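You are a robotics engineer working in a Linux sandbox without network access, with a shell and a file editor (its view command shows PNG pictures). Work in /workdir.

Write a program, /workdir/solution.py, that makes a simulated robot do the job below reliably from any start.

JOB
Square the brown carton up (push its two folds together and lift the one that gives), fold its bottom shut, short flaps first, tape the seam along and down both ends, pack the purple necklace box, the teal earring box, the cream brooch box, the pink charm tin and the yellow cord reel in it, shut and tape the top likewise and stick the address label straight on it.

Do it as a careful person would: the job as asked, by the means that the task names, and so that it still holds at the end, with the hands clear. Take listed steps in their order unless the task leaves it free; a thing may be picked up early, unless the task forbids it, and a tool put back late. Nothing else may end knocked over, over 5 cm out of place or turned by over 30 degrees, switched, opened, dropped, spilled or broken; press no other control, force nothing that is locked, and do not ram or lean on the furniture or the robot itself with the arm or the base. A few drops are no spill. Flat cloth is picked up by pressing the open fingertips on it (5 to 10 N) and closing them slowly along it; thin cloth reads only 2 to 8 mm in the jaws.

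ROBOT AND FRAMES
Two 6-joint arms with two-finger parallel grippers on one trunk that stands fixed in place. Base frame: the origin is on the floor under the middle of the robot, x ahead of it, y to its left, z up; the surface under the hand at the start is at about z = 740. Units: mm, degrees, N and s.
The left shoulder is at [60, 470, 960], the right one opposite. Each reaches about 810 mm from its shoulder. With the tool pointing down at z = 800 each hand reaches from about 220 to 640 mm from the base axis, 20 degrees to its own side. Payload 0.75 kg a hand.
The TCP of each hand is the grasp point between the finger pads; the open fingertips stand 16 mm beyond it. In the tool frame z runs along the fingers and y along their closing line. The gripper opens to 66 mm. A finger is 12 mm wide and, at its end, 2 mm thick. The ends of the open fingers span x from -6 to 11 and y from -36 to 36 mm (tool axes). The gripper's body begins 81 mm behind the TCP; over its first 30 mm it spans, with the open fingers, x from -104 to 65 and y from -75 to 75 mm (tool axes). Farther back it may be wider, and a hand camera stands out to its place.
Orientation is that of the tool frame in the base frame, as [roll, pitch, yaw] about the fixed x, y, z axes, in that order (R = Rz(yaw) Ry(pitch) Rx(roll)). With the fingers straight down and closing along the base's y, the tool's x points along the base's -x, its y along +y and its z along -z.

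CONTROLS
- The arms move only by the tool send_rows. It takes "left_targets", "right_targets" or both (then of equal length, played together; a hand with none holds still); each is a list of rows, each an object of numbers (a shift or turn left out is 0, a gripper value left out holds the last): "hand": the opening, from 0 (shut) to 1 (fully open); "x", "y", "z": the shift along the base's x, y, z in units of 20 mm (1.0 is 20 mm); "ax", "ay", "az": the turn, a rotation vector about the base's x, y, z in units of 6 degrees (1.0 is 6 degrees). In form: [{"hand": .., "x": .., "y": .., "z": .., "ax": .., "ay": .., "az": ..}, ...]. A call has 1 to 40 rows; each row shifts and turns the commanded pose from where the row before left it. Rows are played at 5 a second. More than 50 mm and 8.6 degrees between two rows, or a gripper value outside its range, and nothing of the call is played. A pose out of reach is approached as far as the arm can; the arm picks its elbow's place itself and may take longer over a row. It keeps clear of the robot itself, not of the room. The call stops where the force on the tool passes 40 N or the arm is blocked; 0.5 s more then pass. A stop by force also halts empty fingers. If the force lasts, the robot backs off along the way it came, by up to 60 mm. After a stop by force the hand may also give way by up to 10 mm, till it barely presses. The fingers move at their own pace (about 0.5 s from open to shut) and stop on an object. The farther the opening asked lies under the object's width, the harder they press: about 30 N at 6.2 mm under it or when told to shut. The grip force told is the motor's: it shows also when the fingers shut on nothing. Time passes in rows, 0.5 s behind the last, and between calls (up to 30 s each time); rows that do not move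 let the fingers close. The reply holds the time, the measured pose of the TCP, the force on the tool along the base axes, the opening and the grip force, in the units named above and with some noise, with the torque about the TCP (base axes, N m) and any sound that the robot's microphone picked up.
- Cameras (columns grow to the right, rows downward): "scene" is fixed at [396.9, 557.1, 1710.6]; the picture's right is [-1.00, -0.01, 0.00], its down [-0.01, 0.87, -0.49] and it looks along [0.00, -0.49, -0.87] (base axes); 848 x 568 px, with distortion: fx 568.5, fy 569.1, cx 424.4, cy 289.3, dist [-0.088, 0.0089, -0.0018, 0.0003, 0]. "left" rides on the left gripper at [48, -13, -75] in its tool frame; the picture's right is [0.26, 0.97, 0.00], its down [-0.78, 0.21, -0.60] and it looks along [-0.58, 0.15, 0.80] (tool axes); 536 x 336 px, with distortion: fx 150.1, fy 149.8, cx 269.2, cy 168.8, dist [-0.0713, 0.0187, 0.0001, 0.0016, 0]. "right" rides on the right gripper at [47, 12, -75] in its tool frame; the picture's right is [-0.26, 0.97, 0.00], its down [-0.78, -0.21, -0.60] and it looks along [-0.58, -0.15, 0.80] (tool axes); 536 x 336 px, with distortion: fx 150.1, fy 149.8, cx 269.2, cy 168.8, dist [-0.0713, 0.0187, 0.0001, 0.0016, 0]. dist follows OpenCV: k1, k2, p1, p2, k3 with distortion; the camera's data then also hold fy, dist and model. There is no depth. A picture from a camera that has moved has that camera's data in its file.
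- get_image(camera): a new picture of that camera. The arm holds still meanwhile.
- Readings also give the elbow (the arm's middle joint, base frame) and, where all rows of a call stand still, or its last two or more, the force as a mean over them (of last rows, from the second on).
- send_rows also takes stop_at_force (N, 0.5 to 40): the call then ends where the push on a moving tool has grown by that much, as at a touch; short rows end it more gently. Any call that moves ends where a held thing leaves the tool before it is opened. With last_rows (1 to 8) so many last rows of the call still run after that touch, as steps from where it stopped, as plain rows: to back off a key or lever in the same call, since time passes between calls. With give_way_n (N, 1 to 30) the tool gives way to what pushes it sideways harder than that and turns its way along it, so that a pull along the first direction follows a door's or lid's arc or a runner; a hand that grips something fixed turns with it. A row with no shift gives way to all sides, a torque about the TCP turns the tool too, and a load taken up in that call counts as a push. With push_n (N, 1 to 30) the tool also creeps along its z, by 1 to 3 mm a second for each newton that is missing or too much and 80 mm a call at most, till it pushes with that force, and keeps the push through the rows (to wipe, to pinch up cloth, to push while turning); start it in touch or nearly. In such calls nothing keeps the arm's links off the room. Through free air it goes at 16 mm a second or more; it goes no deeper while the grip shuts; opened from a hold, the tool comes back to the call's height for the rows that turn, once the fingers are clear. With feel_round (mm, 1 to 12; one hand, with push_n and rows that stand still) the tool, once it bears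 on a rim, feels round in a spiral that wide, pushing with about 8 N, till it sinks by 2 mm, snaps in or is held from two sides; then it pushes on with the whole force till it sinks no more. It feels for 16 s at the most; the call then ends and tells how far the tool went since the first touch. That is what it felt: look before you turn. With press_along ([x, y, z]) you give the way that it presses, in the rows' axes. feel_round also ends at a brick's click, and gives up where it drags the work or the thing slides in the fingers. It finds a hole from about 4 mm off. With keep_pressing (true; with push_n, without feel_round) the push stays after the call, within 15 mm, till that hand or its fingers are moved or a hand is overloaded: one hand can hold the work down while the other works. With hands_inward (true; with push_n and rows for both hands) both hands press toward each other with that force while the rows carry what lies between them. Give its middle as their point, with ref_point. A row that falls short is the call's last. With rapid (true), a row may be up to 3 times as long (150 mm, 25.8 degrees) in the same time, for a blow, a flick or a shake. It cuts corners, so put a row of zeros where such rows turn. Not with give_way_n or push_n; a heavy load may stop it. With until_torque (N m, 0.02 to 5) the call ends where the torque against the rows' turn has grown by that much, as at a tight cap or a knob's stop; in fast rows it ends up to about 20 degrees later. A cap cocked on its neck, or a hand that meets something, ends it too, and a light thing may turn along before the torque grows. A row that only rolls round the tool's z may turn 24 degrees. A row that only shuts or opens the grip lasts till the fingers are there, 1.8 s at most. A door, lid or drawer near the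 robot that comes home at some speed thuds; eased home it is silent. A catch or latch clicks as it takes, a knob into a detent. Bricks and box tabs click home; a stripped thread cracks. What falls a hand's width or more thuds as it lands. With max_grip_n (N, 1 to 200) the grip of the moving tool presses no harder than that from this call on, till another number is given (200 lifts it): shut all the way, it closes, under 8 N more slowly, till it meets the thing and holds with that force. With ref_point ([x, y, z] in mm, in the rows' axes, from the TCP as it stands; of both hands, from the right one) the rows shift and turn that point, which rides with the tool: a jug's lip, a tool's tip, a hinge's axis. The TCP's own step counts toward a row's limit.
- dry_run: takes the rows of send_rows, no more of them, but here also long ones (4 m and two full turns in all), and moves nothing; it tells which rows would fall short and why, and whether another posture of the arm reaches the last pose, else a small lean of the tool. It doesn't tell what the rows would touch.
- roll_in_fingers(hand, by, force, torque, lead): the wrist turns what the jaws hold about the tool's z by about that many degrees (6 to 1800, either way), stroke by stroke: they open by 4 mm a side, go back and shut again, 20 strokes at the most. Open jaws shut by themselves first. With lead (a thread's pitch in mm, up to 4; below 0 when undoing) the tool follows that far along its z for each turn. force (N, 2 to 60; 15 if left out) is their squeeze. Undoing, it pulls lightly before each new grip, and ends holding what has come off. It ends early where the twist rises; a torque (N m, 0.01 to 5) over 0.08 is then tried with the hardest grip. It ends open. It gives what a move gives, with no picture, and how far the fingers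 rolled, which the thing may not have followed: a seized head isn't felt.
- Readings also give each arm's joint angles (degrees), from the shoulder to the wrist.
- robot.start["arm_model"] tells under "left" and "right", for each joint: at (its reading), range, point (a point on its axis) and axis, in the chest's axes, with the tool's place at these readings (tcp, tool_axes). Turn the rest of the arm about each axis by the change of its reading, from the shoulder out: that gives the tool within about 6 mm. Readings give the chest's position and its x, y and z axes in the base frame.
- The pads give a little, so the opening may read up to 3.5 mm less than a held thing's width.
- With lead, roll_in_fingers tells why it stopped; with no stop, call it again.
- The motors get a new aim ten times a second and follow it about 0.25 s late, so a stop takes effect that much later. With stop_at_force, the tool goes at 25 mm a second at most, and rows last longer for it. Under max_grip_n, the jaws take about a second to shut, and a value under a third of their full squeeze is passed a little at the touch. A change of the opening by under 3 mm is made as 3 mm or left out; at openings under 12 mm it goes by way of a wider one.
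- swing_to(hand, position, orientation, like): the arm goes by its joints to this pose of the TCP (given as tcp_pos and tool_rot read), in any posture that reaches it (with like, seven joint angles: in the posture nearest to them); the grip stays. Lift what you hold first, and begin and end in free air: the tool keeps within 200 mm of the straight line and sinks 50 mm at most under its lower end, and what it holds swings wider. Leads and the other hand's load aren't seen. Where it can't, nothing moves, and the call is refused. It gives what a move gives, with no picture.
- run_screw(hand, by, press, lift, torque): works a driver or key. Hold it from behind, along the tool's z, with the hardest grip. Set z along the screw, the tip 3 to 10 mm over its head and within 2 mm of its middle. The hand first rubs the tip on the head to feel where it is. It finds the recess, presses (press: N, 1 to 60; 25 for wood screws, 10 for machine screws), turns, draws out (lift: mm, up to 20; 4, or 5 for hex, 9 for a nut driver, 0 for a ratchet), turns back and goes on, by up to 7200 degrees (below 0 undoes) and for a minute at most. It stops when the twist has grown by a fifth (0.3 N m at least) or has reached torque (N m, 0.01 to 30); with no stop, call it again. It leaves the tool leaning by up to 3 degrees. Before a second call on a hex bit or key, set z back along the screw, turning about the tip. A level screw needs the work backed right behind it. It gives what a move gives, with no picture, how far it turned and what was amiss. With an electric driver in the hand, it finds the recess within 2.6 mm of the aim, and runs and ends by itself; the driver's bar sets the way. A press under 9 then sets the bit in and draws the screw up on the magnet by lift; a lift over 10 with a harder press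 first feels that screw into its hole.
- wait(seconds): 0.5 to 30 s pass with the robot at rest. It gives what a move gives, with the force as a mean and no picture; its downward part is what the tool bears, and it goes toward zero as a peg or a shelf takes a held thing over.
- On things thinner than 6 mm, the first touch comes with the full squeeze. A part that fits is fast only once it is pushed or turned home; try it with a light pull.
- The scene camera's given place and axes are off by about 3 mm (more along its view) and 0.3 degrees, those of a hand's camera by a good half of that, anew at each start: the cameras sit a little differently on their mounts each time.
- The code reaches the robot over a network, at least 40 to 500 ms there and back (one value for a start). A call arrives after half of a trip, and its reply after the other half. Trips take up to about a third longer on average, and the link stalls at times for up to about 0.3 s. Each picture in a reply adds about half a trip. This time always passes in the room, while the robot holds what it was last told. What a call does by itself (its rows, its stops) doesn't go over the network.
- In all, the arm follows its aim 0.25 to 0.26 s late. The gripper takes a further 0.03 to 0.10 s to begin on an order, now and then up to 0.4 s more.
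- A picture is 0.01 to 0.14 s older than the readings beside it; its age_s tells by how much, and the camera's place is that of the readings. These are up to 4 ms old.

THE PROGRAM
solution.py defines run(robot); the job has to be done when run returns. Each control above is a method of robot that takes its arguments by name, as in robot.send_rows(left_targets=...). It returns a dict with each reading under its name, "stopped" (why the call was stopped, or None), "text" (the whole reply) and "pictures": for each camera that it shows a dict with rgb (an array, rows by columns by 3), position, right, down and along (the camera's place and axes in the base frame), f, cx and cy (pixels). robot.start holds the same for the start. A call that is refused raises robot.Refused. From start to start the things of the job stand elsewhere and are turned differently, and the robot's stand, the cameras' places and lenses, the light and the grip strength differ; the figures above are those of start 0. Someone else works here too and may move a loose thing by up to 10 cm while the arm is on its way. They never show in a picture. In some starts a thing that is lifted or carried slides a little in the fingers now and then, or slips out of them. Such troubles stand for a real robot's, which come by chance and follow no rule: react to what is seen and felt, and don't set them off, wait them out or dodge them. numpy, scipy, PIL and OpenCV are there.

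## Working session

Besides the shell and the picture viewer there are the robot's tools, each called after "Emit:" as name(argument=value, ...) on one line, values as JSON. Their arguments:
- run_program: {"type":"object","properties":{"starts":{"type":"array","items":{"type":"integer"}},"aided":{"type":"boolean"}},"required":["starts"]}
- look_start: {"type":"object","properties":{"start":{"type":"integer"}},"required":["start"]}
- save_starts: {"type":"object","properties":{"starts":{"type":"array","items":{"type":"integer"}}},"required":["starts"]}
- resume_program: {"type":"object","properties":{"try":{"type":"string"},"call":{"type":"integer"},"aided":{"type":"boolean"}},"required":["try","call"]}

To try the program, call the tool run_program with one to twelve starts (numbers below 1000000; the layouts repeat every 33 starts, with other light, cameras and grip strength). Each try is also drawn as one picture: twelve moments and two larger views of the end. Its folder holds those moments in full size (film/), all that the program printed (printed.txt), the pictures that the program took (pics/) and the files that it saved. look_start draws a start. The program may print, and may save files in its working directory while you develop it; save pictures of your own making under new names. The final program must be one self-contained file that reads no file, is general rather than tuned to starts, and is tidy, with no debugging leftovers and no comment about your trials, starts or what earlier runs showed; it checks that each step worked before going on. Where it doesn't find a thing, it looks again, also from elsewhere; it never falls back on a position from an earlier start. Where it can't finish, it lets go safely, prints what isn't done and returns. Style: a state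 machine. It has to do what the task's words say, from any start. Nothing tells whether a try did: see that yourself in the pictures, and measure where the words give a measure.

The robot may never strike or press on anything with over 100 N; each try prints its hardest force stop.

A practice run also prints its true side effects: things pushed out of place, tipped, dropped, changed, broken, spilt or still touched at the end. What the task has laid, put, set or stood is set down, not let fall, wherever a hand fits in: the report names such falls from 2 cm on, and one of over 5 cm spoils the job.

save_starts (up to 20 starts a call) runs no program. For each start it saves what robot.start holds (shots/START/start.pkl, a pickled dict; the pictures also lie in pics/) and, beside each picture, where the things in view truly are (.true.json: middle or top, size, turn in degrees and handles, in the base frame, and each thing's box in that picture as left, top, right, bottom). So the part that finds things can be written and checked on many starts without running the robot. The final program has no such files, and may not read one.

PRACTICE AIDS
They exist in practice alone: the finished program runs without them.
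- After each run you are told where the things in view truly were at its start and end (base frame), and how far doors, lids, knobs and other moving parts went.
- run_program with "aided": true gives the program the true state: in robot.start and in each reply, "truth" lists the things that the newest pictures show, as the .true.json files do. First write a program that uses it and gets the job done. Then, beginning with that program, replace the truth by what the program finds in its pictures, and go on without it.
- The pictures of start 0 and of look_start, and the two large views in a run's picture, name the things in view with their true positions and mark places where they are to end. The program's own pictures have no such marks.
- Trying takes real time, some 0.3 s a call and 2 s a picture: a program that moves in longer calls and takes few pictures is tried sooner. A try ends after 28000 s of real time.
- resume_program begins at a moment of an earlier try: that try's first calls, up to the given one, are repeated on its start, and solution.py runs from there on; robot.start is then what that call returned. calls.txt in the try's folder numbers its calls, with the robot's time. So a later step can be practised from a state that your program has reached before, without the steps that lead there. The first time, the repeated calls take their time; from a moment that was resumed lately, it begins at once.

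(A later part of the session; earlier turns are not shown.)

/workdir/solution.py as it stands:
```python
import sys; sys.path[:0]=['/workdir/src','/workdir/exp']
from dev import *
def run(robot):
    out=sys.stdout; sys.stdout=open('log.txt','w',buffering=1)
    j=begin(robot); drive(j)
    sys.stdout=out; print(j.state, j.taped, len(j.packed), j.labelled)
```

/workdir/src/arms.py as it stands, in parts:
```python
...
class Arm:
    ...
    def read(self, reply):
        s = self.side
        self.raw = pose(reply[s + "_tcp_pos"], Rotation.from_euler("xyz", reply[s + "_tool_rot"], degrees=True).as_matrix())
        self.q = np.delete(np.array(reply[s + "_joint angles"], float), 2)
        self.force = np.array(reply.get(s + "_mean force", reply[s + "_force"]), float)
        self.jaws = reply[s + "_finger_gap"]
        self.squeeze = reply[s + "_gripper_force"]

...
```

```bash
cd /workdir; sed -n 1,420p src/job.py
```

```text
from eyes import *

# ---------------------------------------------------------------- the job

PARK = {side: watching(side, (370, 0, 830), 380) for side in SIDE}
GAZES = (((330, 260, 1000), 50, -60, -120), ((255, 235, 1000), 30, 0, 60), ((370, 380, 1040), 38, 0, 0), ((420, 400, 950), 0, 0, 180),
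         ((500, 280, 920), 45, -60, -120), ((300, 90, 1040), 32, 0, 0), ((510, 110, 910), 30, -90, 60), ((250, -30, 910), 50, 0, 0),
         ((250, 110, 910), 30, 90, 60), ((300, 60, 1000), 10, 0, 150))
WIDE_GAZES = 9, 2, 5             # those that show most of a hand's own side of the table
WORK, SEAM = vec(356, -64), -31.0
FOLDING, PACKING = vec(350, -15), vec(360, 20)
SHUT = 84.0                      # short flaps that stand at less would jam the long ones
FLOOR = TABLE + 8
SLOTS = dict(zip(GOODS, ((28, 0, 0), (-29, 32, 0), (-29, -32, 0), (0, 28, 32), (0, -28, 30))))       # along, across, up
SLACK = 20.0                     # how much wider than the folds the fingertips come down
OPENING = ((15, 14, 23, 0), (25, 9, 23, 0), (35, 5, 26, 1), (45, 2, 30, 2), (60, 0, 37, 4), (80, 0, 44, 7),
           (100, 0, 47, 9))                                                                             # corner, squeeze, lean, lift
LANDING = ((112, None, 48, 48), (124, None, 48, 48), (136, None, 48, 48), (124, 36, 48, 48), (114, 28, 45, 46),
           (106, 20, 41, 44), (100, 12, 37, 42), (96, 6, 35, 42), (92, 2.5, 35, 42))                   # corner, roll, leans
GUN_GRIP = by_handle(-38, 40)
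RIM = LENGTH / 2 + CARD + ROLLER_RADIUS          # from the carton's middle to the roller's on an end wall
FAR_SLANT, NEAR_SLANT = 205.0, 126.0
TAIL = 6, 26, 44                 # how far down the near wall the tape is pressed on
HOLDING = -Z * 20                # the push that keeps the flaps shut and the carton in its place
UNKNOWN = [block((180, 800), (-750, 600), (600, 835)), block((-500, 1000), (-900, -620), (600, 1800)),
           block((0, 400), (-330, 250), (-100, 0), pose((665, 0, TABLE), rot(Y, -50)))]     # where things may stand before they are seen
MOST_TRIES = 6
PIN, DABS = ((33, 55), (33, 22), (33, 0)), (47, 28, 9, -9, -28, -47)      # along the label, and above it
WITHDRAWAL = (-20, 0, 3), (-45, 0, 10), (-55, 0, 40)                     # how the hand that has laid the label leaves it
TAPE_TRIES = ((0, 0), (0, 4), (14, 2), (-14, 2))         # how far off the seam, and how much harder
WALL_TRIES = ((0, 9), (0, 10), (4, 11), (-2, 12))        # how much farther down, and how hard


class Job:
    """The state machine. Each state does one step and names the next; check looks at the carton and finds what it needs."""

    def __init__(self, hands, eyes):
        self.hands, self.eyes, self.room, self.arm = hands, eyes, hands.room, hands.arm
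        self.things = self.room.things
        self.state, self.stage = "survey", None
        self.tries, self.chosen = collections.Counter(), collections.Counter()
        self.guesses = []                # how else the carton may lie, if the last step went wrong
        self.unseen = 0                  # how often in a row it was looked for in vain
        self.folded = set()              # the flaps that the hands have begun to bend in
        self.stuck = set()               # the ends whose flaps some tape holds down
        self.taped, self.flawed, self.packed = [], [], []
        self.homes = {}                  # where things were taken from
        self.astray = np.eye(4)          # from where the gun lies to its own place
        self.aside = 0.0                 # how far off the seam the gun is led
        self.snaps = 0                   # how often tape had parted before this strip was begun
        self.laid = False                # whether a strip waits to be inspected
        self.packing = PACKING
        self.stowing = self.pinched = self.label_place = None
        self.labelled = False

    def step(self):
        self.stage = self.state, len(self.taped), len(self.packed)
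        self.tries[self.stage] += 1
        most = MOST_TRIES * (6 if self.state in ("check", "recover", "make_room") else 1)
        try:
            self.state = "give_up" if self.tries[self.stage] > most else getattr(self, self.state)()
        except (Trouble, ArithmeticError, LookupError, TypeError, ValueError) as trouble:
            if not isinstance(trouble, Trouble): self.note("Error", __import__("traceback").format_exc()[-600:])
            print(f"{self.state}: {trouble}")
            self.state = {"give_up": "finish", "finish": None, "survey": "survey"}.get(self.state, "recover")

    def tried(self, state):
        """How often a state has been entered since the job last got further."""
        return self.tries[state, len(self.taped), len(self.packed)]

    def check(self):
        """Looks at the carton and names the step that it needs next."""
        views = self.watch()
        carton = self.carton
        if not views:
            self.unseen += 1
            return "recover" if self.unseen < 3 else "give_up"
        self.guesses, self.unseen = [], 0
        if not carton.stands():
            return "stand_upright" if self.taped else "stand_up" if carton.corner > 55 else "make_room"
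        end = upper(carton)
        if self.packed and carton.flaps[TOP, "left"] < 20: self.note("in", [round(self.eyes.coloured(views, n, self.things[n].T), 2) for n in self.packed[-1:]])
        if self.laid:
            return "inspect_tape"
        if end in self.taped:
            if end == BOTTOM:
                return "flip"
            if sum(gap(self.astray, np.eye(4))) > 42 and self.tried("shift_gun") < 2:
                return "shift_gun"
            if self.label_place is not None:
                self.label_place = self.eyes.label_on(views, self.label_place)
            return "fetch_label" if self.label_place is None else "finish" if self.labelled else "smooth_label"
        short, long = (sorted(carton.flaps[end, wall] for wall in pair) for pair in (SHORT, LONG))
        off, askew = gap(carton.T, self.station())
        if long[1] >= 25:
            cramped = off > 30 or self.room_to_tape() < 3 - 3 * self.tried("line_up")
            return "fold_long" if long[0] < 25 else "line_up" if cramped and self.tried("line_up") < 4 else "fetch_gun"
        if (off > 25 or askew > 8) and self.tried("drag") < 3 and (end == BOTTOM or short[0] < 25):
            return "drag"
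        if end == TOP and len(self.packed) < len(GOODS):
            return "spread" if long[1] > -45 and self.tried("spread") < 2 else "take_goods"
        return "fold_short" if short[0] < (SHUT if self.tried("fold_short") < 4 else 45) else "fold_long"

    def station(self):
        """The pose at which the standing carton is best worked on, as its flaps stand."""
        carton, end = self.carton, upper(self.carton)
        short, long = ([carton.flaps[end, wall] for wall in pair] for pair in (SHORT, LONG))
        if max(long) >= 25 or end == BOTTOM and min(short) >= SHUT:
            place, seam = WORK, SEAM
        else:
            place, seam = (self.packing, SEAM) if end == TOP else (FOLDING, 90)
        return pose((*place, carton.T[2, 3]), rot(Z, wrap(seam - heading(carton.T[:3, 0]), 180)) @ carton.T[:3, :3])

    def recover(self):
        """Stops pressing, lets go of the carton, draws both hands back and goes on with what they still hold."""
        hands = self.hands
        for side, arm in self.arm.items():
            if arm.load and arm.jaws < 12:
                arm.load.T = shifted(arm.load.T, (arm.at @ arm.hold - arm.load.T)[:3, 3] * [1, 1, 0])
                arm.load, arm.weight = None, 0.0
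            if not arm.load and arm.squeeze > 5 and not (side == "right" and self.pinched is not None):
                hands.grip(**{side: min(arm.jaws + 25, OPEN)}, max_grip_n=200)
        hands.move(push={side: 0 * Z for side in SIDE}, least=3)
        for side, arm in self.arm.items():
            for _ in range(2):
                ways = [shifted(arm.goal, way * 35) for way in (unit(Z - arm.goal[:3, 2] + 1e-6), Z, -arm.goal[:3, 2], Y * SIDE[side])]
                way, room = best(ways, lambda T: self.rate({side: [T]}), 5)
                if room > -100:
                    hands.move(**{side: way}, step=8)
        self.see()
        if self.arm["left"].load:
            return "stow_goods" if self.stowing and self.tries[self.stage] % 3 and gap(self.carton.T, self.station())[0] < 30 else "shift_goods"
        return "return_gun" if self.arm["right"].load else "check" if self.pinched is None else "lay_label"

    def give_up(self):
        """Puts back what the hands hold."""
        if self.arm["right"].load:
            self.return_gun()
        if self.arm["left"].load:
            self.set_down(self.homes[self.arm["left"].load.name])
        return "finish"

    def finish(self):
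        """Says what is not done, and leaves the hands open and clear."""
        whole = set(self.taped) - set(self.flawed)
        undone = ["taping the bottom"] * (BOTTOM not in whole) + [f"packing the {name}" for name in GOODS if name not in self.packed]
        undone += ["taping the top"] * (TOP not in whole) + ["sticking the label on"] * (not self.labelled)
        print("Not done: " + ", ".join(undone) + "." if undone else "The carton is packed, taped and labelled.")
        self.hands.travel(**PARK, jaws={side: OPEN for side in SIDE if not self.arm[side].load})
        return None

    @property
    def carton(self):
        return self.things["carton"]

    def expect(self, T=None, corner=None, **flaps):
        """Notes what has become of the carton."""
        self.guesses += [self.carton] * (T is not None)
        self.things["carton"] = carton = self.carton.copy(T, corner)
        carton.flaps.update({(upper(carton), wall): angle for wall, angle in flaps.items()})

    def goals(self, *sides):
        return {side: self.arm[side].goal for side in sides or SIDE}

    def rate(self, ways, but=(), opening=None):
        return self.room.rate(ways, but, opening)

    def choose(self, choices, rate, enough):
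        """The first choice that leaves enough room, or else most; one that this step has tried before counts for less."""
        k = best(range(len(choices)), lambda k: min(rate(choices[k]), enough) - 5 * self.chosen[self.stage, k], enough)[0]
        self.note("chose", k, rate(choices[k]))
        self.chosen[self.stage, k] += 1
        return choices[k]

    def see(self):
        """Looks at the carton from where the hands are. Gives the pictures if they show it."""
        views = self.eyes.look("scene", *SIDE)
        carton = self.eyes.carton(views, [self.carton] + self.guesses, None if upper(self.carton) in self.stuck else self.folded)
        if carton:
            self.things["carton"] = carton
        return carton and views

    def watch(self):
        """Both hands stand back and look at the carton, from elsewhere if they don't see it."""
        middle = self.carton.T[:3, 3] * [1, 1, 0] + Z * min(self.carton.T[2, 3] + 30, 860)
        for target in (middle, vec(400, -20, 840), vec(460, -20, 800)):
            poses = {side: watching(side, target) for side in SIDE}
            if self.rate(together([poses])) > 0:
                self.hands.travel(**poses, jaws={side: 0 for side in SIDE})
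                if views := self.see():
                    return views
        print("The carton is not where it was.")
        return not self.taped and self.eyes.find("carton", self.eyes.look("scene", *SIDE)) and self.see()

    def approach(self, poses, opening):
        self.hands.travel(**poses, jaws={side: opening for side in poses})
        self.still_standing()

    def still_standing(self):
        """Makes sure, just before the hands close in, that the carton is where it was seen."""
        carton = self.eyes.carton(self.eyes.look("scene", *SIDE), [self.carton]) or self.carton
        off, askew = gap(carton.T, self.carton.T)
        if off < 12 and askew < 5:
            return carton
        if self.tries[self.stage] > 3:
            return self.carton
        self.expect(carton.T)
        raise Trouble("the carton has been moved")

    def sight(self, side, name, hover):
        """Looks at a thing from close by, again if it is not where it was, and with both hands from afar if it is gone."""
        thing = self.things[name]
        for k in WIDE_GAZES:
            before = thing.T
            if self.rate({side: [T := hover(thing)]}) > -10:
                self.hands.travel(**{side: T}, jaws={side: OPEN})
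                if self.eyes.thing(name, "scene", side):
                    if np.linalg.norm(before[:3, 3] - thing.T[:3, 3]) < 20:
                        return thing
                    continue
            poses = [{side: shifted(gaze(side, *GAZES[k]), vec(0, SIDE[side], 1) * by), other(side): PARK[other(side)]} for by in (0, 30, 60)]
            self.hands.travel(**best(poses, lambda both: self.rate(together([both]), (), 0), 15)[0], jaws={side: 0})
            self.eyes.thing(name, "scene", *SIDE)
        raise Trouble(f"the {name} is not to be found")

    def still_there(self, side, thing):
        """Makes sure, just before a hand closes in, that a thing lies where it was seen."""
        before = thing.T
        seen = self.eyes.thing(thing.name, "scene", side) or self.tries[self.stage] > 2
        if not seen or np.linalg.norm(before[:3, 3] - thing.T[:3, 3]) > 7:
            raise Trouble(f"the {thing.name} has been moved")
        thing.T = before

    def still_holding(self, side):
        if self.arm[side].jaws < 12:
            raise Trouble(f"the {self.arm[side].load.name} has slipped out")

    def seize(self, width, *sides, **options):
        """Shuts the jaws, and makes sure that they hold something of a width."""
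        self.hands.grip(**{side: 0 for side in sides}, **options)
        if not all(max(width - 6, 1) < self.arm[side].jaws < width + 4 for side in sides):
            raise Trouble("the jaws have missed, and read " + " and ".join(f"{self.arm[side].jaws:.0f} mm" for side in sides))

    def overlook(self, side, thing):
        """A pose from which a hand sees a thing from close by."""
        p = thing.T[:3, 3]
        ways = [(rot(Z, turn) @ level(shoulder(side) - p), lean) for lean in (10, 25, 40) for turn in (0, 90 * SIDE[side], -90 * SIDE[side])]
        poses = [place(Z * 150, p, aim(leaning(way, lean), x=-way * sign)) for way, lean in ways for sign in (1, -1)]
        return best(poses, lambda T: self.rate({side: [T]}, (), OPEN), 15)[0]

    def survey(self):
        """Both hands look at the table from many poses, to learn where they truly are and where the things lie."""
        views, again = [], self.tries[self.stage] - 1
        self.things.clear()
        self.things["unknown"] = Thing("unknown", np.eye(4), UNKNOWN)
        for k in range(len(GAZES)):
            poses = {side: shifted(gaze(side, *GAZES[k - late]), Z * 12 * again) for side, late in zip(SIDE, (0, len(GAZES) // 2))}
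            self.hands.travel(**poses, jaws={side: 0 for side in SIDE})
            views += self.eyes.look(*SIDE, *["scene"] * (k in (2, 7)))
        del self.things["unknown"]
        if missing := self.eyes.survey(views):
            raise Trouble("not found: " + ", ".join(missing))
        return "check"

    # ------------------------------------------------------------ squaring up

    def room_at_folds(self, carton):
        """How much room the hands have to get under the folds of the lying carton."""
        poses = hooks(carton, (23, 23), SLACK, {side: p[2] - 2 for side, p in folds(carton).items()})
        inset = self.room.inset("table", np.array(list(folds(carton).values()))).min()
        return min(inset - 45, self.rate(together([lifted(poses, 60), poses]), ("table", "carton"), OPEN))

    def make_room(self):
        """Slides the flat carton to where both folds can be got at, unless they can be where it lies."""
        carton, room = self.carton, self.room_at_folds(self.carton)
        if room >= 3 or carton.corner > 12 or self.tries[self.stage] > 3 + 2 * self.tried("square"):
            return "square"
        middle, yaw = carton.T[:3, 3], heading(carton.T[:3, 0])
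        places = [shifted(turn_about(middle, Z, turn - yaw) @ carton.T, vec(x, y, middle[2]) - middle)
                  for x in range(380, 520, 20) for y in range(-110, 50, 10) for turn in range(60, 121, 10)]
        places.sort(key=lambda T: np.dot(gap(carton.T, T), (1, 3)))

        def rate(T):
            moved = carton.copy(T)
            space = self.room.space(moved.boxes(), ("carton",))
            return space - 100 if space < 8 else self.room_at_folds(moved)

        goal, most = best(places, rate, 9)
        self.note("room", room, most, goal[:2, 3], heading(goal[:3, 0]))
        if most < room + 3:
            return "square"
        self.slide(goal, middle * [1, 1, 0] + Z * (TABLE + 10), level(carton.T[:3, 0]) * 110, 40)
        return "check"

    def slide(self, goal, middle, apart, above):
        """Both hands press on the carton, to either side of its middle, and slide it over the table."""
        hands = self.hands
        moves = [blend(self.carton.T, goal, s) @ inv(self.carton.T) for s in np.linspace(0, 1, 6)]

        def ways(choice):
            out = {}
            for side, (lean, roll) in zip(SIDE, choice):
                way = apart * SIDE[side]
                T = fingertips(middle + way, aim(leaning(way, lean), x=-way) @ rot(Z, roll))
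                out[side] = [shifted(T, Z * above)] + [M @ T for M in moves]
            return out

        stances = [(lean, roll) for lean in (7, 15, 23) for roll in (0, 90, -90)] + [(33, 0), (43, 0), (53, 0)]
        left, right = ([stance for stance in stances if self.rate({side: ways((stance, stance))[side]}, ("carton", "table"), 20) > 6] or stances[-3:]
                       for side in SIDE)
        poses = ways(best([(a, b) for a in left for b in right], lambda choice: self.rate(ways(choice), ("carton", "table"), 20), 8)[0])
        self.note("slide", self.rate(poses, ("carton", "table"), 20))
        self.approach(ends(poses, 0), 20)
        self.expect(goal)
        hands.move(**ends(poses, 1), step=8, rest=0)
        hands.move(push={side: -Z * 14 for side in SIDE}, least=3)
        hands.move(**{side: way[2:] for side, way in poses.items()}, step=8, turn=3)
        last = ends(poses, -1)
        hands.move(**{side: shifted(T, np.clip((T - self.arm[side].at)[:3, 3], -12, 12) * [1, 1, 0]) for side, T in last.items()}, step=4)
        hands.move(**lifted(last, 12), push={side: 0 * Z for side in SIDE}, step=4, rest=0)
        hands.move(**lifted(last, above), step=12)

    def square(self):
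        """Pushes the two folds together, lifts them as they give, bends the tube past square and lays it down."""
        hands, flat = self.hands, self.carton
        along, thuds = level(flat.T[:3, 0]), hands.heard["thud"]
        inward = {side: -along * SIDE[side] for side in SIDE}

        def edges():
            return {side: apply(self.arm[side].at, EDGE) for side in SIDE}

        def squeeze(force):
            return {side: inward[side] * force for side in SIDE}

        def hooked(tube):
            apart, wanted = (np.linalg.norm(both["left"] - both["right"]) for both in (edges(), folds(tube)))
            if apart < wanted - 18 or hands.heard["thud"] > thuds:
                raise Trouble("a hand has slipped off its fold")

        ajar = flat.corner > 8
        rise = {"left": 0.0, "right": WIDTH * sind(flat.corner) * ajar}
        start = hooks(flat, (23, 23), SLACK, {side: TABLE + rise[side] for side in SIDE})
        self.approach(lifted(start, 50), OPEN)
        hands.free(**lifted(start, 18), step=12)
        hands.touch(-Z, 20, **lifted({"left": start["left"]} if ajar else start, 8))
        table = {side: edges()["left" if ajar else side][2] for side in SIDE}
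        if max(table.values()) > TABLE + 9:
            raise Trouble("a hand has come down on something")
        height = table["right"] + max(1.5, rise["right"] - 3)
        hands.move(right=hooks(flat, (23, 23), SLACK, {side: height for side in SIDE})["right"], step=4)
        for _ in range(4):
            off = 0.6 * (height - edges()["right"][2])
            hands.move(right=shifted(self.arm["right"].goal, inward["right"] * SLACK / 5 + Z * off), step=3, rest=2)
            self.note(edges(), [round(np.linalg.norm(arm.force)) for arm in self.arm.values()])
        hands.move(push=squeeze(5 if ajar else 12), least=4)
        self.note(edges(), [round(np.linalg.norm(arm.force)) for arm in self.arm.values()])
        toward = -level(flat.T[:3, 2])
        for force in () if ajar else (16, 20, 24):
            hands.move(left=shifted(self.arm["left"].goal, toward * 3), right=shifted(self.arm["right"].goal, toward * 3 + Z * 5),
                       push=squeeze(force), least=4)
        self.note("pinched", table, edges(), [round(np.linalg.norm(arm.force)) for arm in self.arm.values()])
        hooked(flat)
        self.guesses += [lying(apply(flat.T, (-LENGTH / 2 + WIDTH * cosd(flat.corner) / 2, 0, 0)), along, corner, 0) for corner in (2, 20, 40)]
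        floor = np.mean(list(table.values())) - 1.5
        middle = sum(edges().values()) / 2

        def raised(corner, lift=0.0):
            tube = lying(Z * (floor + lift), along, corner, even_roll(corner))
            return tube.copy(shifted(tube.T, (middle - tube.T[:3, 3]) * [1, 1, 0]))

        for corner, force, lean, lift in [step for step in OPENING if step[0] > flat.corner]:
            hands.move(**hooks(raised(corner, lift), (lean, lean), -5), push=squeeze(force), step=6, turn=3, rest=0)
            hooked(raised(corner))

        def landing(crease):
            tubes = [lying(vec(*crease, floor + 6 * (corner > 110)), Y, corner, roll or even_roll(corner)) for corner, roll, *_ in LANDING]
            return tubes, [hooks(tube, step[2:], -5) for tube, step in zip(tubes, LANDING)]

        def rate(crease):
            tubes, poses = landing(crease)
            away = {side: shifted(T, Y * SIDE[side] * 20) for side, T in poses[-1].items()}
            return min(self.room.space(tubes[-1].boxes(), ("carton",)) - 10, self.rate(together(poses[2::3] + [away]), ("table", "carton"), OPEN))

        crease, _ = best([(x, y) for y in range(-140, -250, -15) for x in (470, 490, 450)], rate, 10)
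        tubes, poses = landing(crease)
        here, there = raised(100, 9), lying(vec(*crease, floor + 9), Y, 100, even_roll(100))
        carry = [hooks(here.copy(blend(here.T, there.T, s)), (47, 47), -5) for s in np.linspace(0, 1, 6)]
        self.guesses += [lying(vec(*crease, TABLE + CARD), Y, corner, 0) for corner in (20, 45, 65, 120)]
        self.things["carton"] = lying(vec(*crease, TABLE + CARD), Y, 85, 0)
        hands.move(**together(carry), step=6, turn=3, rest=0)
        hooked(there)
        hands.move(**together(poses[:3]), step=6, turn=3, rest=15)
        hooked(tubes[2])
        hands.move(**together(poses[3:]), step=6, turn=3)
        hands.move(left=shifted(self.arm["left"].goal, Y * 20), step=4)
        hands.move(left=shifted(self.arm["left"].goal, Z * 80), right=shifted(self.arm["right"].goal, -Y * 45), step=6)
        return "check"

    def upend(self, end, among, goals, staggers):
        """Takes the lying carton by two flaps at the end that faces the robot, and stands it with that end up."""
        hands, carton = self.hands, self.carton
        walls = {side: carton.facing(Y * SIDE[side], among) for side in SIDE}
        up = max((sign * axis for axis in np.eye(3)[:2] for sign in (1, -1)), key=lambda axis: carton.T[2, :3] @ axis)

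        def grips(carton, pitch, stagger, depth=18):
            way = carton.T[:3, :3] @ up
            flaps = {side: carton.flap(end, wall, 0) for side, wall in walls.items()}
            return {side: pose(apply(F, Z * (FLAP - depth)) + way * stagger * SIDE[side], aim(-F[:3, 2] * cosd(pitch) - way * sind(pitch), x=-way))
                    for side, F in flaps.items()}

        def plan(goal, pitch, stagger):
            path = tumble(carton.copy(corner=90), goal)
            grip, R = grips(carton, pitch, stagger), aim(-Z, x=-goal[:3, :3] @ up)
            leave = [{side: pose(T[:3, 3], R) for side, T in grips(path[-1], 0, stagger, depth).items()} for depth in (10, -30)]
            return [{side: backed(T, 45) for side, T in grip.items()}, grip], [grips(step, pitch, stagger) for step in path], leave

        def rate(choice):
            space = self.room.space(carton.copy(choice[0]).boxes(), ("carton",))
            return space - 100 if space < 10 else self.rate(together(sum(plan(*choice), [])), ("carton",), 40)
```

```bash
cd /workdir; python3 build.py; wc -l solution.py; cp solution.py old/solution_144.py; rm -rf old/src_144; cp -r src old/src_144; python3 -c "import ast;ast.parse(open('solution.py').read())"; grep -nE "note\(|open\(|pickle|traceback|truth|import " solution.py; df -h /workdir | tail -1
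```

```text
unused [] twice set() 2618 lines, longest 161
2617 solution.py
5:import collections
6:import functools
7:import itertools
8:import math
9:import re
10:import numpy as np
11:import cv2
12:from scipy.spatial.transform import Rotation
/dev/vda        252G   20G   62G  24% /
```

```bash
cd /workdir; sed -n 420,800p src/job.py
```

```text
        choice = self.choose([(goal, pitch, stagger) for goal in goals for stagger in staggers for pitch in (30, 26, 34, 22)], rate, 12)
        (near, grip), way, leave = plan(*choice)
        self.approach(near, 40)
        hands.free(**grip, step=10)
        self.seize(CARD, *SIDE)
        self.expect(choice[0], 90)
        hands.move(**together(way[:-1]), step=12, turn=4, rest=0)
        hands.move(**way[-1], step=4)
        hands.grip(left=30, right=30)
        hands.move(**together(leave), step=10, turn=5)

    def stand_up(self):
        self.upend(BOTTOM, SHORT, [standing(FOLDING, 90, BOTTOM)], [0])
        return "check"

    # ------------------------------------------------------------ folding

    def fold(self, choices, singly, jointly, force, but):
        """Bends two facing flaps in: one by one, with the other hand bracing the carton, and then both on together."""
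        hands, carton = self.hands, self.carton
        end = upper(carton)

        def at(choice, angle, out=0.0, up=0.0):
            poses = {}
            for side, (wall, leans, aside, x) in choice.items():
                outward = carton.wall(wall)[:3, 1]
                R = aim(rot(outward, aside) @ leaning(outward, np.interp(angle, *leans)), x=x)
                radius = np.interp(angle, (0, 25, 45, 90, 165), (44, 46, 52, 48, 40))
                T = on_flap(carton, wall, angle, radius, R) if angle >= 0 else shifted(on_flap(carton, wall, angle, FLAP, R), -Z * (FLAP - radius))
                poses[side] = shifted(T, outward * out + Z * up)
            return poses

        def bend(sides, start, stop, force, **options):
            poses = together([at(choice, angle) for angle in np.linspace(start, stop, 2 + round(abs(stop - start)) // 12)])
            hands.move(**{side: poses[side] for side in sides}, **options,
                       push={side: -carton.flap(end, choice[side][0], stop)[:3, 1] * force for side in sides})

        def rate(choice):
            poses = [at(choice, first, 28, 55), at(choice, first, 20)] + [at(choice, angle) for angle in np.linspace(first, jointly or singly, 6)]
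            return min(self.rate(together(poses), but, 0), self.rate(together([at(choice, 0, 12, -50)]), but, 0))

        first = min(0, *(carton.flaps[end, wall] for wall, *_ in choices[0].values()))
        choice = self.choose(choices, rate, 5 if jointly else 8)
        self.approach(at(choice, first, 28, 55), 0)
        hands.free(**at(choice, first, 20), step=12)
        self.folded |= {(end, wall) for wall, *_ in choice.values()}
        if first < -10:
            bend(SIDE, first, -10, 1, step=8, rest=0)
        for side in SIDE:
            brace = other(side)
            hands.move(**{side: at(choice, 0, 12)[side], brace: at(choice, 0, 12, -50)[brace]}, step=12, rest=0)
            hands.move(**{side: at(choice, 0)[side], brace: at(choice, 0, 1, -50)[brace]}, step=6, rest=0)
            bend([side], 0, 35, force / 2, step=6, rest=0)
            bend([side], 35, singly, force, step=8, rest=5 if jointly else 15 if first > -10 else 35)
            bend([side], singly, 20, 0, step=14, rest=0)
            hands.move(**{side: at(choice, 0, 12)[side], brace: at(choice, 0, 12, -50)[brace]}, step=12, rest=0)
        if jointly:
            hands.move(**at(choice, 0, 12), step=12, rest=0)
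            bend(SIDE, 20, 90, force / 2, step=8, rest=0)
            bend(SIDE, 90, jointly, force, step=8, rest=30)
            bend(SIDE, jointly, 50, 0, step=12, rest=0)
        hands.move(**at(choice, 0, 20, 50))

    def fold_short(self):
        """Bends both short flaps far in, so that they come to rest shut."""
        carton = self.carton
        walls = {side: carton.facing(vec(-0.5, 1, 0) * SIDE[side], SHORT) for side in SIDE}
        crease = np.cross(Z, carton.wall(walls["left"])[:3, 1])
        crease *= np.sign(crease @ -X)
        leans = (90, 140, 175), (15, 0, -6)
        self.fold([{"left": (walls["left"], leans, left, crease * a), "right": (walls["right"], leans, right, crease * b)}
                   for right in (4, -4, 15, -15, 25, -25) for left in (4, -4) for a in (1, -1) for b in (1, -1)],
                  88, 165, 3, SHORT + GOODS)
        self.expect(**{wall: 90.0 for wall in SHORT})
        return "check"

    def drag(self):
        """Takes the open carton by a flap that stands upright, and drags it to where it is worked on next."""
        hands, carton = self.hands, self.carton
        end, goal = upper(carton), self.station()

        def way(choice):
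            _, wall, lean = choice
            F = carton.flap(end, wall)
            crease = np.cross(Z, level(F[:3, 1]))
            grip = pose(apply(F, Z * (FLAP - 15)), aim(leaning(crease, lean), x=-crease))
            poses = [blend(shifted(carton.T, Z), shifted(goal, Z), s) @ inv(carton.T) @ grip for s in np.linspace(0, 1, 10)]
            return [shifted(grip, Z * 50), grip] + poses + [shifted(poses[-1], Z * 45)]

        walls = sorted((wall for wall in WALLS if abs(carton.flaps[end, wall]) < 25), key=lambda wall: carton.wall(wall)[0, 3])
        if not walls:
            raise Trouble("the carton has no flap to be taken by")
        choice = self.choose([(side, wall, lean) for wall in walls for side in ("right", "left") for lean in (0, -10, -20, 10, 20)],
                             lambda choice: self.rate({choice[0]: way(choice)}, ("carton",) + GOODS, 40), 10)
        side, poses = choice[0], way(choice)
        self.approach({side: poses[0]}, 40)
        hands.free(**{side: poses[1]}, step=10)
        self.seize(CARD, side)
        self.guesses += [carton.copy(blend(carton.T, goal, s)) for s in (0.33, 0.67)]
        self.expect(goal)
        hands.move(**{side: poses[2:-1]}, step=10, turn=4)
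        hands.grip(**{side: 40})
        hands.move(**{side: poses[-1]})
        return "check"

    def fold_long(self):
        """Folds both long flaps down on the short ones; they spring half open again."""
        carton = self.carton
        walls = {side: carton.facing(Y * SIDE[side], LONG) for side in SIDE}
        toward = -seam_frame(carton)[:3, 0]
        leans = (0, 90), (20, 35)
        self.fold([{"left": (walls["left"], leans, left, toward), "right": (walls["right"], leans, right, toward)}
                   for left in (0, -10, -18, 10) for right in (0, 12, -12)],
                  96, None, 4.5 if upper(carton) == BOTTOM else 6, ("carton",) + GOODS)
        self.expect(**{wall: 45.0 for wall in LONG})
        return "check"

    def line_up(self):
        """Slides the shut carton to where the gun can reach both its ends."""
        seam = seam_frame(self.carton)
        self.slide(self.station(), seam[:3, 3], seam[:3, 1] * 52, 60)
        return "check"

    # ------------------------------------------------------------ taping

    def gun_place(self, home):
        """The place nearest to the gun's own where it is clear of the carton, and the hand can lean back over it."""
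        places = [shifted(home, (x, y, 0)) @ pose(R=rot(Z, -turn * heading(home[:3, 0]))) for x in range(-60, 130, 10) for y in range(-120, 70, 10)
                  for turn in (0, 1)]
        places.sort(key=lambda T: sum(gap(T, home)))

        def rate(T):
            space = self.room.space(self.things["gun"].boxes(T), ("gun",))
            return space - 100 if space < 20 else min(self.room_at_gun(T @ GUN_GRIP), 7) - sum(gap(T, home)) / 20

        return best(places, rate, 5.4)[0]

    def room_at_gun(self, grip):
        return min(self.rate({"right": [shifted(grip, Z * up)]}, ("gun", "table"), OPEN) + up for up in (0, 160))

    def sight_gun(self):
        def hover(gun):
            poses = [shifted(gun.T @ by_handle(-38, 40, turn), Z * 130) for turn in (0, -20, 20, -45, 45, -90, 90)]
            return best(poses, lambda T: self.rate({"right": [T]}), 0)[0]

        return self.sight("right", "gun", hover)

    def take_gun(self, gun, grip):
        """The right hand shuts round the gun's handle, just above the plate that the gun lies on."""
        hands, arm = self.hands, self.arm["right"]
        hands.travel(right=shifted(grip, Z * 70), jaws={"right": OPEN})
        self.still_there("right", gun)
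        self.homes.setdefault("gun", gun.T @ self.astray)
        hands.free(right=shifted(grip, Z * 12), step=12, within=4)
        hands.touch(-Z, 21, right=shifted(grip, Z * 6))
        hands.move(right=shifted(arm.at, Z * max(1.5, grip[2, 3] + 4 - arm.at[2, 3])), step=4)
        self.seize(20, "right")
        self.note("gun", arm.jaws, arm.at[2, 3] - grip[2, 3])

    def leave_gun(self, T):
        """Lets go of the gun, and sees how far it lies from its own place."""
        hands, arm, gun = self.hands, self.arm["right"], self.things["gun"]
        gun.T, arm.load, arm.weight = T, None, 0.0
        hands.grip(right=OPEN)
        hands.move(right=shifted(arm.goal, Z * 130))
        if self.eyes.thing("gun", "scene", "right"):
            self.astray = inv(gun.T) @ self.homes.pop("gun")
        self.note("astray", *gap(self.astray, np.eye(4)))

    def fetch_gun(self):
        """The right hand takes the tape gun by its handle, close to the roll."""
        hands, arm, gun = self.hands, self.arm["right"], self.sight_gun()
        grip = self.choose([gun.T @ by_handle(-38, 40, turn, aside) for turn in (0, 6, -6) for aside in (0, 5, -5, 10, -10)], self.room_at_gun, 7)
        if self.room_at_gun(grip) < 1 and self.tries[self.stage] < 4:
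            return "shift_gun"
        self.take_gun(gun, grip)
        arm.load, arm.hold = gun, inv(arm.at) @ grip @ inv(GUN_GRIP)
        hands.move(right=shifted(arm.goal, Z * 40), step=8, rest=0)
        arm.weight = 4.0
        hands.move(right=shifted(arm.goal, Z * 120), step=12)
        if not self.eyes.held("right"):
            raise Trouble("the gun does not sit right in the hand")
        return "hold_flaps"

    def shift_gun(self):
        """Drags the gun, with the hand upright, to where it can be picked up or, after the taping, back to its own place."""
        gun = self.sight_gun()
        home = self.homes.get("gun", gun.T @ self.astray)
        goal = home if TOP in self.taped else self.gun_place(home)
        grip = self.choose([by_handle(-54, lean, turn) for turn in (0, 180) for lean in (10, 0, 20, -10)],
                           lambda grip: min(self.room_at_gun(T @ grip) for T in (gun.T, goal)), 7)
        self.take_gun(gun, gun.T @ grip)
        self.hands.move(right=shifted(goal @ inv(gun.T) @ self.arm["right"].goal, Z * 3), step=6, turn=3)
        self.leave_gun(goal)
        return "check"

    def holds(self, beside):
        """The way down for the left hand that holds the flaps shut, on the seam or beside it, and the room that it has."""
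        poses = [fingertips((0, 56, 0), aim(leaning(Y, 37 + more), x=-Y)) if beside else fingertips((-60, 0, 0), aim(leaning(-X, 25 + more), x=X))
                 for more in (0, 5, 10, 15)]
        ways = [[seam_frame(self.carton) @ shifted(T, Z * up) for up in (25 if beside else 85, 0)] for T in poses]
        return best(ways, lambda way: self.rate({"left": way}, ("carton",), OPEN), 4)

    def room_to_tape(self):
        farthest = (RIM + 25, 0, FAR_SLANT), (-RIM - 5, 8, NEAR_SLANT - 2), (-RIM - 8, -5 - TAIL[-1], NEAR_SLANT - 2)
        rooms = [self.rate({"right": [gun_pose(seam_frame(self.carton), *place) @ GUN_GRIP]}, ("carton",), 20) for place in farthest]
        return min(*rooms, self.holds(False)[1], self.holds(True)[1])

    def press(self, beside):
        """The left hand comes down on the carton and stays there, pressing."""
        above, on = self.holds(beside)[0]
        self.hands.travel(left=above, jaws={"left": OPEN})
        self.hands.move(left=on, step=8, rest=0)
        self.hands.move(push={"left": HOLDING}, least=3)

    def let_up(self):
        self.hands.move(left=shifted(self.arm["left"].goal, Z * 25), push={"left": 0 * Z}, step=10)

    def hold_flaps(self):
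        """The left hand presses both long flaps shut."""
        self.press(beside=False)
        self.expect(**{wall: 90.0 for wall in LONG})
        self.things["carton"] = self.still_standing()
        self.aside = 0.0
        return "tape_far_end"

    def roll(self, *way, along=0.0, down=0.0, step=4, **options):
        """Takes the gun's roller through places by the seam, pressing so; tells how often tape was heard to come off."""
        hands, seam = self.hands, seam_frame(self.carton) @ pose(Y * self.aside)
        before, push = hands.heard["rip"], seam[:3, 0] * along - Z * down
        options.update(right=[gun_pose(seam, *place) @ inv(self.arm["right"].hold) for place in way] or None, step=step, turn=3)
        try:
            hands.move(push={"right": push}, **options)
        except Trouble:             # in the outstretched arm, friction alone can read as the limit of force
            self.note("roll again")
            self.still_holding("right")
            hands.move(push={"left": HOLDING}, least=3)
            hands.move(push={"right": 0.7 * push}, **options)
        self.still_holding("right")
        if along or down: self.note("roll", way[-1:], along, down, "rips", hands.heard["rip"] - before, "F", np.linalg.norm(self.arm["right"].force))
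        return hands.heard["rip"] - before

    def tape_far_end(self):
        """Sticks the tape's end on the far wall and brings it up over the edge."""
        self.hands.travel(right=gun_pose(seam_frame(self.carton), RIM + 30, 40, 190) @ inv(self.arm["right"].hold), step=25)
        self.eyes.held("right")
        for self.aside, more in TAPE_TRIES:
            force = 17 + more
            self.roll((RIM + 25, 0, FAR_SLANT), (RIM + 25, -38, FAR_SLANT), step=12, rest=0)
            if self.roll((RIM, -38, FAR_SLANT), along=-force, least=6) + self.roll((RIM, -26, FAR_SLANT), along=-force, step=3):
                break
        else:
            raise Trouble("the tape does not stick to the far wall")
        self.snaps = self.hands.heard["snap"]
        self.roll((RIM, -10, FAR_SLANT), (RIM, 2, FAR_SLANT), along=-force, step=3)
        self.roll((RIM - 10, 10, FAR_SLANT), least=4)
        self.eyes.held("right")
        self.roll((RIM + 2, 10, 192), (RIM - 6, 19, 188), (LENGTH / 2, 20, 183), (LENGTH / 2 - 6, 16, 175), rest=0)
        return "tape_seam"

    def lay(self, start, end):
        """Rolls along a stretch of the seam, again if need be, till the tape is heard to stick all the way."""
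        def over(along, height=ROLLER_RADIUS):
            return along, height, np.interp(along, (-100, 100), (150, 172))

        wanted, heard, middle = round((start - end) / 20) - 1, 0, self.aside
        for aside, more in TAPE_TRIES:
            self.aside = middle + aside
            self.roll(over(start + 3, 16), step=12, rest=0)
            heard += self.roll(over(start + 3), down=10 + more, least=2)
            self.eyes.held("right")
            heard += self.roll(over(start), over(end), down=10 + more, step=3.4)
            if heard >= wanted:
                return
            self.roll(over(end, 20))
        raise Trouble("the tape does not stick along the seam")

    def parted(self):
        """Whether the tape has parted before its end, so that a new strip is to be begun."""
        parted = self.hands.heard["snap"] > self.snaps and self.tried("tape_far_end") < 3
        if parted:
            print("The tape has parted; another strip is laid.")
        return parted

    def tape_seam(self):
        """Tapes the far half of the seam, moves the holding hand aside and tapes the near half."""
        self.lay(LENGTH / 2 - 6, 22)
        self.stuck.add(upper(self.carton))
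        self.let_up()
        self.press(beside=True)
        self.lay(22, 8 - LENGTH / 2)
        self.roll((8 - LENGTH / 2, 15, 138), least=2)
        if self.parted():
            self.roll((-LENGTH / 2, 60, 155), step=12)
            return "tape_far_end"
        return "tape_near_end"

    def by_near_wall(self, depth, out=0.0):
        """A place for the roller, with the gun as flat as there is room for the hand; if it stood steeper, its blade would bear instead."""
        seam, hold = seam_frame(self.carton), self.arm["right"].hold
        places = [(-RIM - out, -depth, NEAR_SLANT + more) for more in (0, 4, 8)]
        return best(places, lambda place: self.rate({"right": [gun_pose(seam, *place) @ inv(hold)]}, ("carton",) + GOODS), 3)[0]

    def stick(self, depth):
        """Presses the roller on the near wall, allowing for how the gun turns in the fingers. Tells whether tape is heard to stick."""
        for deeper, force in WALL_TRIES:
            heard = self.roll(self.by_near_wall(depth + deeper), along=force + min(self.tries[self.stage] - 1, 2), step=3, least=4, rest=2)
            self.eyes.held("right")
            if heard:
                return True
        return False

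    def tape_near_end(self):
        """Presses the tape on down the near wall and draws the gun away till the tape parts."""
        self.eyes.held("right")
        self.roll((6 - RIM, 16, 132), self.by_near_wall(-8, 4), self.by_near_wall(TAIL[0], 5), rest=0)
        stuck = self.stick(TAIL[0])
        self.roll(self.by_near_wall(TAIL[0], 5), least=3, rest=0)           # pressed all the way, the roller could hang on the wall's edge
        self.roll(self.by_near_wall(TAIL[1], 5), rest=0)
        stuck |= self.stick(TAIL[1])
        again = self.parted()
        stuck |= self.stick(TAIL[2])
        self.roll((-RIM - 25, -25, 134), step=6, rest=0)
        self.roll((-RIM - 30, 20, 144), (-RIM - 10, 60, 157), step=12)
        if not stuck:
            raise Trouble("the tape does not stick to the near wall")
        if again:
            return "tape_far_end"
        self.let_up()
        self.laid = True
        return "return_gun"

    def return_gun(self):
        """Lays the gun down at its own place, or as near to it as there is room."""
        hands, arm = self.hands, self.arm["right"]
        goal = self.gun_place(self.homes["gun"])
        down = goal @ GUN_GRIP
        hands.travel(left=PARK["left"], right=shifted(down, Z * 80), step=25)
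        self.eyes.held("right")
        hands.free(right=shifted(down, Z * 30), step=12, within=4)
        arm.weight = 2.0
        hands.touch(-Z, 24, right=shifted(down, Z * 9))
        hands.move(right=shifted(arm.at, Z * 1.5), step=4)
        self.leave_gun(goal)
        return "inspect_tape" if self.laid else "check"

    def inspect_tape(self):
        """Each hand looks at one end of the carton. Over a strip with a gap in it another is laid, three in all."""
        seam, poses = seam_frame(self.carton), {}
        for side in SIDE:
            choices = [seam @ facing_end(side, turn, lean) for lean in (60, 50, 40) for turn in (0, 15, 30, 45)]
            poses[side] = best(choices, lambda T: self.rate({side: [T]}, (), 0), 12)[0]
        self.hands.travel(**poses, jaws={side: 0 for side in SIDE})
        whole = self.eyes.tape_on(self.see() or self.eyes.look("scene", *SIDE), self.carton)
        self.laid = False
        if not whole:
            print("The tape has a gap.")
        if whole or self.tries[self.stage] > 2 or self.tried("tape_far_end") > MOST_TRIES - 2:
            self.taped.append(upper(self.carton))
            self.flawed += self.taped[-1:] * (not whole)
        return "check"

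    # ------------------------------------------------------------ packing

    def flip(self):
        """Clasps the carton between both hands, turns it straight and lays it on its far end, with its open top toward the robot."""
        hands, carton = self.hands, self.carton
        askew = heading(seam_frame(carton)[:3, 0])
        turning = [carton.copy(turn_about(carton.T[:3, 3], Z, -askew * s) @ carton.T) for s in np.linspace(0, 1, 5)]

        def plan(place, along):
            grips = [clasp(step, tilt, along) for step, tilt in zip(turning, (30, 24, 16, 8, 4))]
            path = tumble(turning[-1], pose((*place, 0), rot(Y, 90) @ turning[-1].T[:3, :3]))
            return grips, carried(grips[-1], turning[-1], path), path[-1]

        def rate(choice):
            grips, poses, laid = plan(*choice)
            poses = [withdrawn(grips[0], 28)] + grips[::2] + poses + [withdrawn(poses[-1], 20)]
            return min(self.room.space(laid.boxes(), ("carton",)), self.rate(together(poses), ("carton",), 40))
```

Emit:
run_program(starts=[125,126,127,128,129,130,131,132,133,134,135,136])

```text
start 125: the program ran to its end; ended at 1450 s after 797 calls; force stops 0; side effects: none; picture: runs/144_start125/film.png
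truly, at the start (base frame, mm): purple necklace box middle [537.0, 235.0, 765.0], turned 164.0 degrees; brown carton inside top [396.0, 26.0, 818.0], turned -117.0 degrees; teal earring box middle [606.0, 322.0, 767.0], turned 164.0 degrees; cream brooch box middle [514.0, 342.0, 766.0], turned 165.0 degrees; pink charm tin middle [628.0, 419.0, 768.0], turned 167.0 degrees; yellow cord reel middle [536.0, 440.0, 769.0], turned 167.0 degrees; address label middle [410.0, -505.0, 815.0], turned -100.0 degrees; brown carton back bottom flap middle [288.0, -86.0, 751.0], turned to 0.0 degrees (shut 90.0, open 0.0); brown carton back wall middle [367.0, -127.0, 751.0], turned to 178.0 degrees (shut 90.0, open 0.0); brown carton right wall middle [350.0, -159.0, 744.0], turned to 2.0 degrees (shut 90.0, open 0.0); brown carton front bottom flap middle [357.0, 47.0, 742.0], turned to 0.0 degrees (shut 90.0, open 0.0); brown carton left bottom flap middle [377.0, 76.0, 748.0], turned to 0.0 degrees (shut 90.0, open 0.0); brown carton left wall middle [452.0, 37.0, 748.0], turned to 2.0 degrees (shut 90.0, open 0.0); brown carton back top flap middle [446.0, -168.0, 751.0], turned to 0.0 degrees (shut 90.0, open 0.0); brown carton right top flap middle [426.0, -198.0, 744.0], turned to -0.0 degrees (shut 90.0, open 0.0); brown carton front top flap middle [515.0, -35.0, 742.0], turned to 0.0 degrees (shut 90.0, open 0.0)
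truly, at the end (base frame, mm): brown carton middle [318.0, -123.0, 792.0], turned 146.0 degrees; address label middle [381.0, -36.0, 845.0], turned 55.0 degrees; brown carton front top flap middle [340.0, -91.0, 843.0], turned to 90.3 degrees (shut 90.0, open 0.0); brown carton left top flap middle [419.0, -100.0, 838.0], turned to 91.8 degrees (shut 90.0, open 0.0); brown carton back top flap middle [377.0, -24.0, 843.0], turned to 90.4 degrees (shut 90.0, open 0.0); brown carton right top flap middle [298.0, -15.0, 835.0], turned to 95.7 degrees (shut 90.0, open 0.0); red tape gun middle [477.0, -297.0, 769.0], turned -1.0 degrees; brown carton right wall middle [266.0, 5.0, 792.0], turned to 87.5 degrees (shut 90.0, open 0.0); brown carton back wall middle [399.0, 8.0, 792.0], turned to 92.5 degrees (shut 90.0, open 0.0); label feeder middle [436.0, -509.0, 777.0], turned -100.0 degrees; grey project board middle [560.0, 337.0, 745.0], turned 167.0 degrees
truly, parts that move: brown carton back bottom flap turns from 90 (shut) to 0 (open) degrees: 0 at the start, -1.8 to 90.5 on the way, 90.3 at the end; brown carton back wall turns from 90 (shut) to 0 (open) degrees: 178 at the start, 45 to 178 on the way, 92.5 at the end; brown carton right wall turns from 90 (shut) to 0 (open) degrees: 2 at the start, 2 to 89.8 on the way, 87.5 at the end; brown carton front bottom flap turns from 90 (shut) to 0 (open) degrees: 0 at the start, -3.6 to 90.5 on the way, 90.1 at the end; brown carton left bottom flap turns from 90 (shut) to 0 (open) degrees: 0 at the start, -0.3 to 160.1 on the way, 89.7 at the end; brown carton left wall turns from 90 (shut) to 0 (open) degrees: 2 at the start, 2 to 135 on the way, 87.5 at the end; brown carton back top flap turns from 90 (shut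) to 0 (open) degrees: 0 at the start, -116.3 to 90.5 on the way, 90.4 at the end; brown carton right top flap turns from 90 (shut) to 0 (open) degrees: -0 at the start, -0 to 160.6 on the way, 95.7 at the end
take_goods: the earring box has been moved
The carton is packed, taped and labelled.

start 126: the program ran to its end; ended at 1593 s after 816 calls; force stops 0; side effects: none; picture: runs/144_start126/film.png
truly, at the start (base frame, mm): brown carton middle [437.0, -24.0, 742.0], turned -77.0 degrees; purple necklace box middle [358.0, 336.0, 765.0], turned 54.0 degrees; brown carton inside top [393.0, -34.0, 818.0], turned -77.0 degrees; teal earring box middle [415.0, 241.0, 767.0], turned 54.0 degrees; cream brooch box middle [467.0, 319.0, 766.0], turned 54.0 degrees; pink charm tin middle [499.0, 186.0, 768.0], turned 57.0 degrees; yellow cord reel middle [550.0, 264.0, 769.0], turned 57.0 degrees; address label middle [410.0, -547.0, 815.0], turned -84.0 degrees; brown carton front bottom flap middle [350.0, -44.0, 742.0], turned to 0.0 degrees (shut 90.0, open 0.0); brown carton left bottom flap middle [346.0, -9.0, 748.0], turned to 0.0 degrees (shut 90.0, open 0.0); brown carton back bottom flap middle [384.0, -190.0, 751.0], turned to 0.0 degrees (shut 90.0, open 0.0); brown carton left wall middle [429.0, 11.0, 748.0], turned to 2.0 degrees (shut 90.0, open 0.0); grey project board middle [446.0, 278.0, 745.0], turned 57.0 degrees; brown carton back wall middle [470.0, -170.0, 751.0], turned to 178.0 degrees (shut 90.0, open 0.0); brown carton left top flap middle [511.0, 30.0, 748.0], turned to 0.0 degrees (shut 90.0, open 0.0); brown carton front top flap middle [523.0, -4.0, 742.0], turned to 0.0 degrees (shut 90.0, open 0.0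)
truly, at the end (base frame, mm): brown carton middle [320.0, -117.0, 792.0], turned 146.0 degrees; address label middle [381.0, -29.0, 845.0], turned 57.0 degrees; brown carton front top flap middle [342.0, -85.0, 843.0], turned to 90.1 degrees (shut 90.0, open 0.0); brown carton left top flap middle [421.0, -93.0, 836.0], turned to 94.4 degrees (shut 90.0, open 0.0); brown carton back top flap middle [379.0, -17.0, 843.0], turned to 90.4 degrees (shut 90.0, open 0.0); brown carton right top flap middle [300.0, -9.0, 836.0], turned to 95.4 degrees (shut 90.0, open 0.0); grey project board middle [446.0, 278.0, 745.0], turned 57.0 degrees; brown carton right wall middle [267.0, 11.0, 792.0], turned to 87.4 degrees (shut 90.0, open 0.0); brown carton back wall middle [400.0, 15.0, 792.0], turned to 92.6 degrees (shut 90.0, open 0.0); red tape gun middle [495.0, -357.0, 769.0], turned 0.0 degrees
truly, parts that move: brown carton front bottom flap turns from 90 (shut) to 0 (open) degrees: 0 at the start, -1.4 to 90.4 on the way, 90 at the end; brown carton left bottom flap turns from 90 (shut) to 0 (open) degrees: 0 at the start, -1.3 to 159.8 on the way, 89.7 at the end; brown carton back bottom flap turns from 90 (shut) to 0 (open) degrees: 0 at the start, -1.3 to 90.5 on the way, 90.3 at the end; brown carton left wall turns from 90 (shut) to 0 (open) degrees: 2 at the start, 2 to 135 on the way, 87.4 at the end; brown carton back wall turns from 90 (shut) to 0 (open) degrees: 178 at the start, 45 to 178 on the way, 92.6 at the end; brown carton left top flap turns from 90 (shut) to 0 (open) degrees: 0 at the start, 0 to 158.2 on the way, 94.4 at the end; brown carton front top flap turns from 90 (shut) to 0 (open) degrees: 0 at the start, -112.8 to 90.3 on the way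, 90.1 at the end; brown carton back top flap turns from 90 (shut) to 0 (open) degrees: 0 at the start, -118.5 to 90.5 on the way, 90.4 at the end
take_goods: the brooch box has been moved
The carton is packed, taped and labelled.

start 127: the program ran to its end; ended at 1688 s after 818 calls; force stops 0; side effects: none; picture: runs/144_start127/film.png
truly, at the start (base frame, mm): brown carton middle [480.0, 40.0, 742.0], turned -90.0 degrees; purple necklace box middle [503.0, 232.0, 765.0], turned -179.0 degrees; brown carton inside top [435.0, 40.0, 818.0], turned -90.0 degrees; teal earring box middle [544.0, 335.0, 767.0], turned -179.0 degrees; cream brooch box middle [450.0, 329.0, 766.0], turned -179.0 degrees; pink charm tin middle [537.0, 435.0, 768.0], turned -176.0 degrees; yellow cord reel middle [443.0, 428.0, 769.0], turned -176.0 degrees; address label middle [475.0, -485.0, 815.0], turned -66.0 degrees; grey project board middle [496.0, 337.0, 745.0], turned -176.0 degrees; brown carton back bottom flap middle [391.0, -110.0, 751.0], turned to 0.0 degrees (shut 90.0, open 0.0); brown carton front bottom flap middle [391.0, 40.0, 742.0], turned to 0.0 degrees (shut 90.0, open 0.0); brown carton left bottom flap middle [395.0, 75.0, 748.0], turned to 0.0 degrees (shut 90.0, open 0.0); brown carton left wall middle [480.0, 75.0, 748.0], turned to 2.0 degrees (shut 90.0, open 0.0); brown carton back wall middle [480.0, -110.0, 751.0], turned to 178.0 degrees (shut 90.0, open 0.0); brown carton left top flap middle [565.0, 75.0, 748.0], turned to 0.0 degrees (shut 90.0, open 0.0); brown carton front top flap middle [569.0, 40.0, 742.0], turned to 0.0 degrees (shut 90.0, open 0.0)
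truly, at the end (base frame, mm): brown carton middle [320.0, -121.0, 792.0], turned 146.0 degrees; address label middle [379.0, -32.0, 845.0], turned 56.0 degrees; brown carton front top flap middle [341.0, -90.0, 843.0], turned to 90.1 degrees (shut 90.0, open 0.0); brown carton left top flap middle [420.0, -99.0, 836.0], turned to 94.6 degrees (shut 90.0, open 0.0); brown carton back top flap middle [379.0, -23.0, 843.0], turned to 90.5 degrees (shut 90.0, open 0.0); brown carton right top flap middle [300.0, -13.0, 835.0], turned to 95.6 degrees (shut 90.0, open 0.0); brown carton right wall middle [268.0, 7.0, 792.0], turned to 87.6 degrees (shut 90.0, open 0.0); brown carton back wall middle [401.0, 9.0, 792.0], turned to 92.4 degrees (shut 90.0, open 0.0); grey project board middle [496.0, 337.0, 745.0], turned -176.0 degrees; red tape gun middle [521.0, -285.0, 769.0], turned 2.0 degrees
truly, parts that move: brown carton back bottom flap turns from 90 (shut) to 0 (open) degrees: 0 at the start, -1.4 to 90.5 on the way, 90.3 at the end; brown carton front bottom flap turns from 90 (shut) to 0 (open) degrees: 0 at the start, -1.7 to 90.5 on the way, 90 at the end; brown carton left bottom flap turns from 90 (shut) to 0 (open) degrees: 0 at the start, -0.8 to 160.5 on the way, 89.7 at the end; brown carton left wall turns from 90 (shut) to 0 (open) degrees: 2 at the start, 2 to 135 on the way, 87.6 at the end; brown carton back wall turns from 90 (shut) to 0 (open) degrees: 178 at the start, 45 to 178 on the way, 92.4 at the end; brown carton left top flap turns from 90 (shut) to 0 (open) degrees: 0 at the start, 0 to 158.3 on the way, 94.6 at the end; brown carton front top flap turns from 90 (shut) to 0 (open) degrees: 0 at the start, -114.4 to 90.4 on the way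, 90.1 at the end; brown carton back top flap turns from 90 (shut) to 0 (open) degrees: 0 at the start, -116.5 to 90.5 on the way, 90.5 at the end
The carton is packed, taped and labelled.

start 128: the program ran to its end; ended at 1668 s after 856 calls; force stops 0; side effects: none; picture: runs/144_start128/film.png
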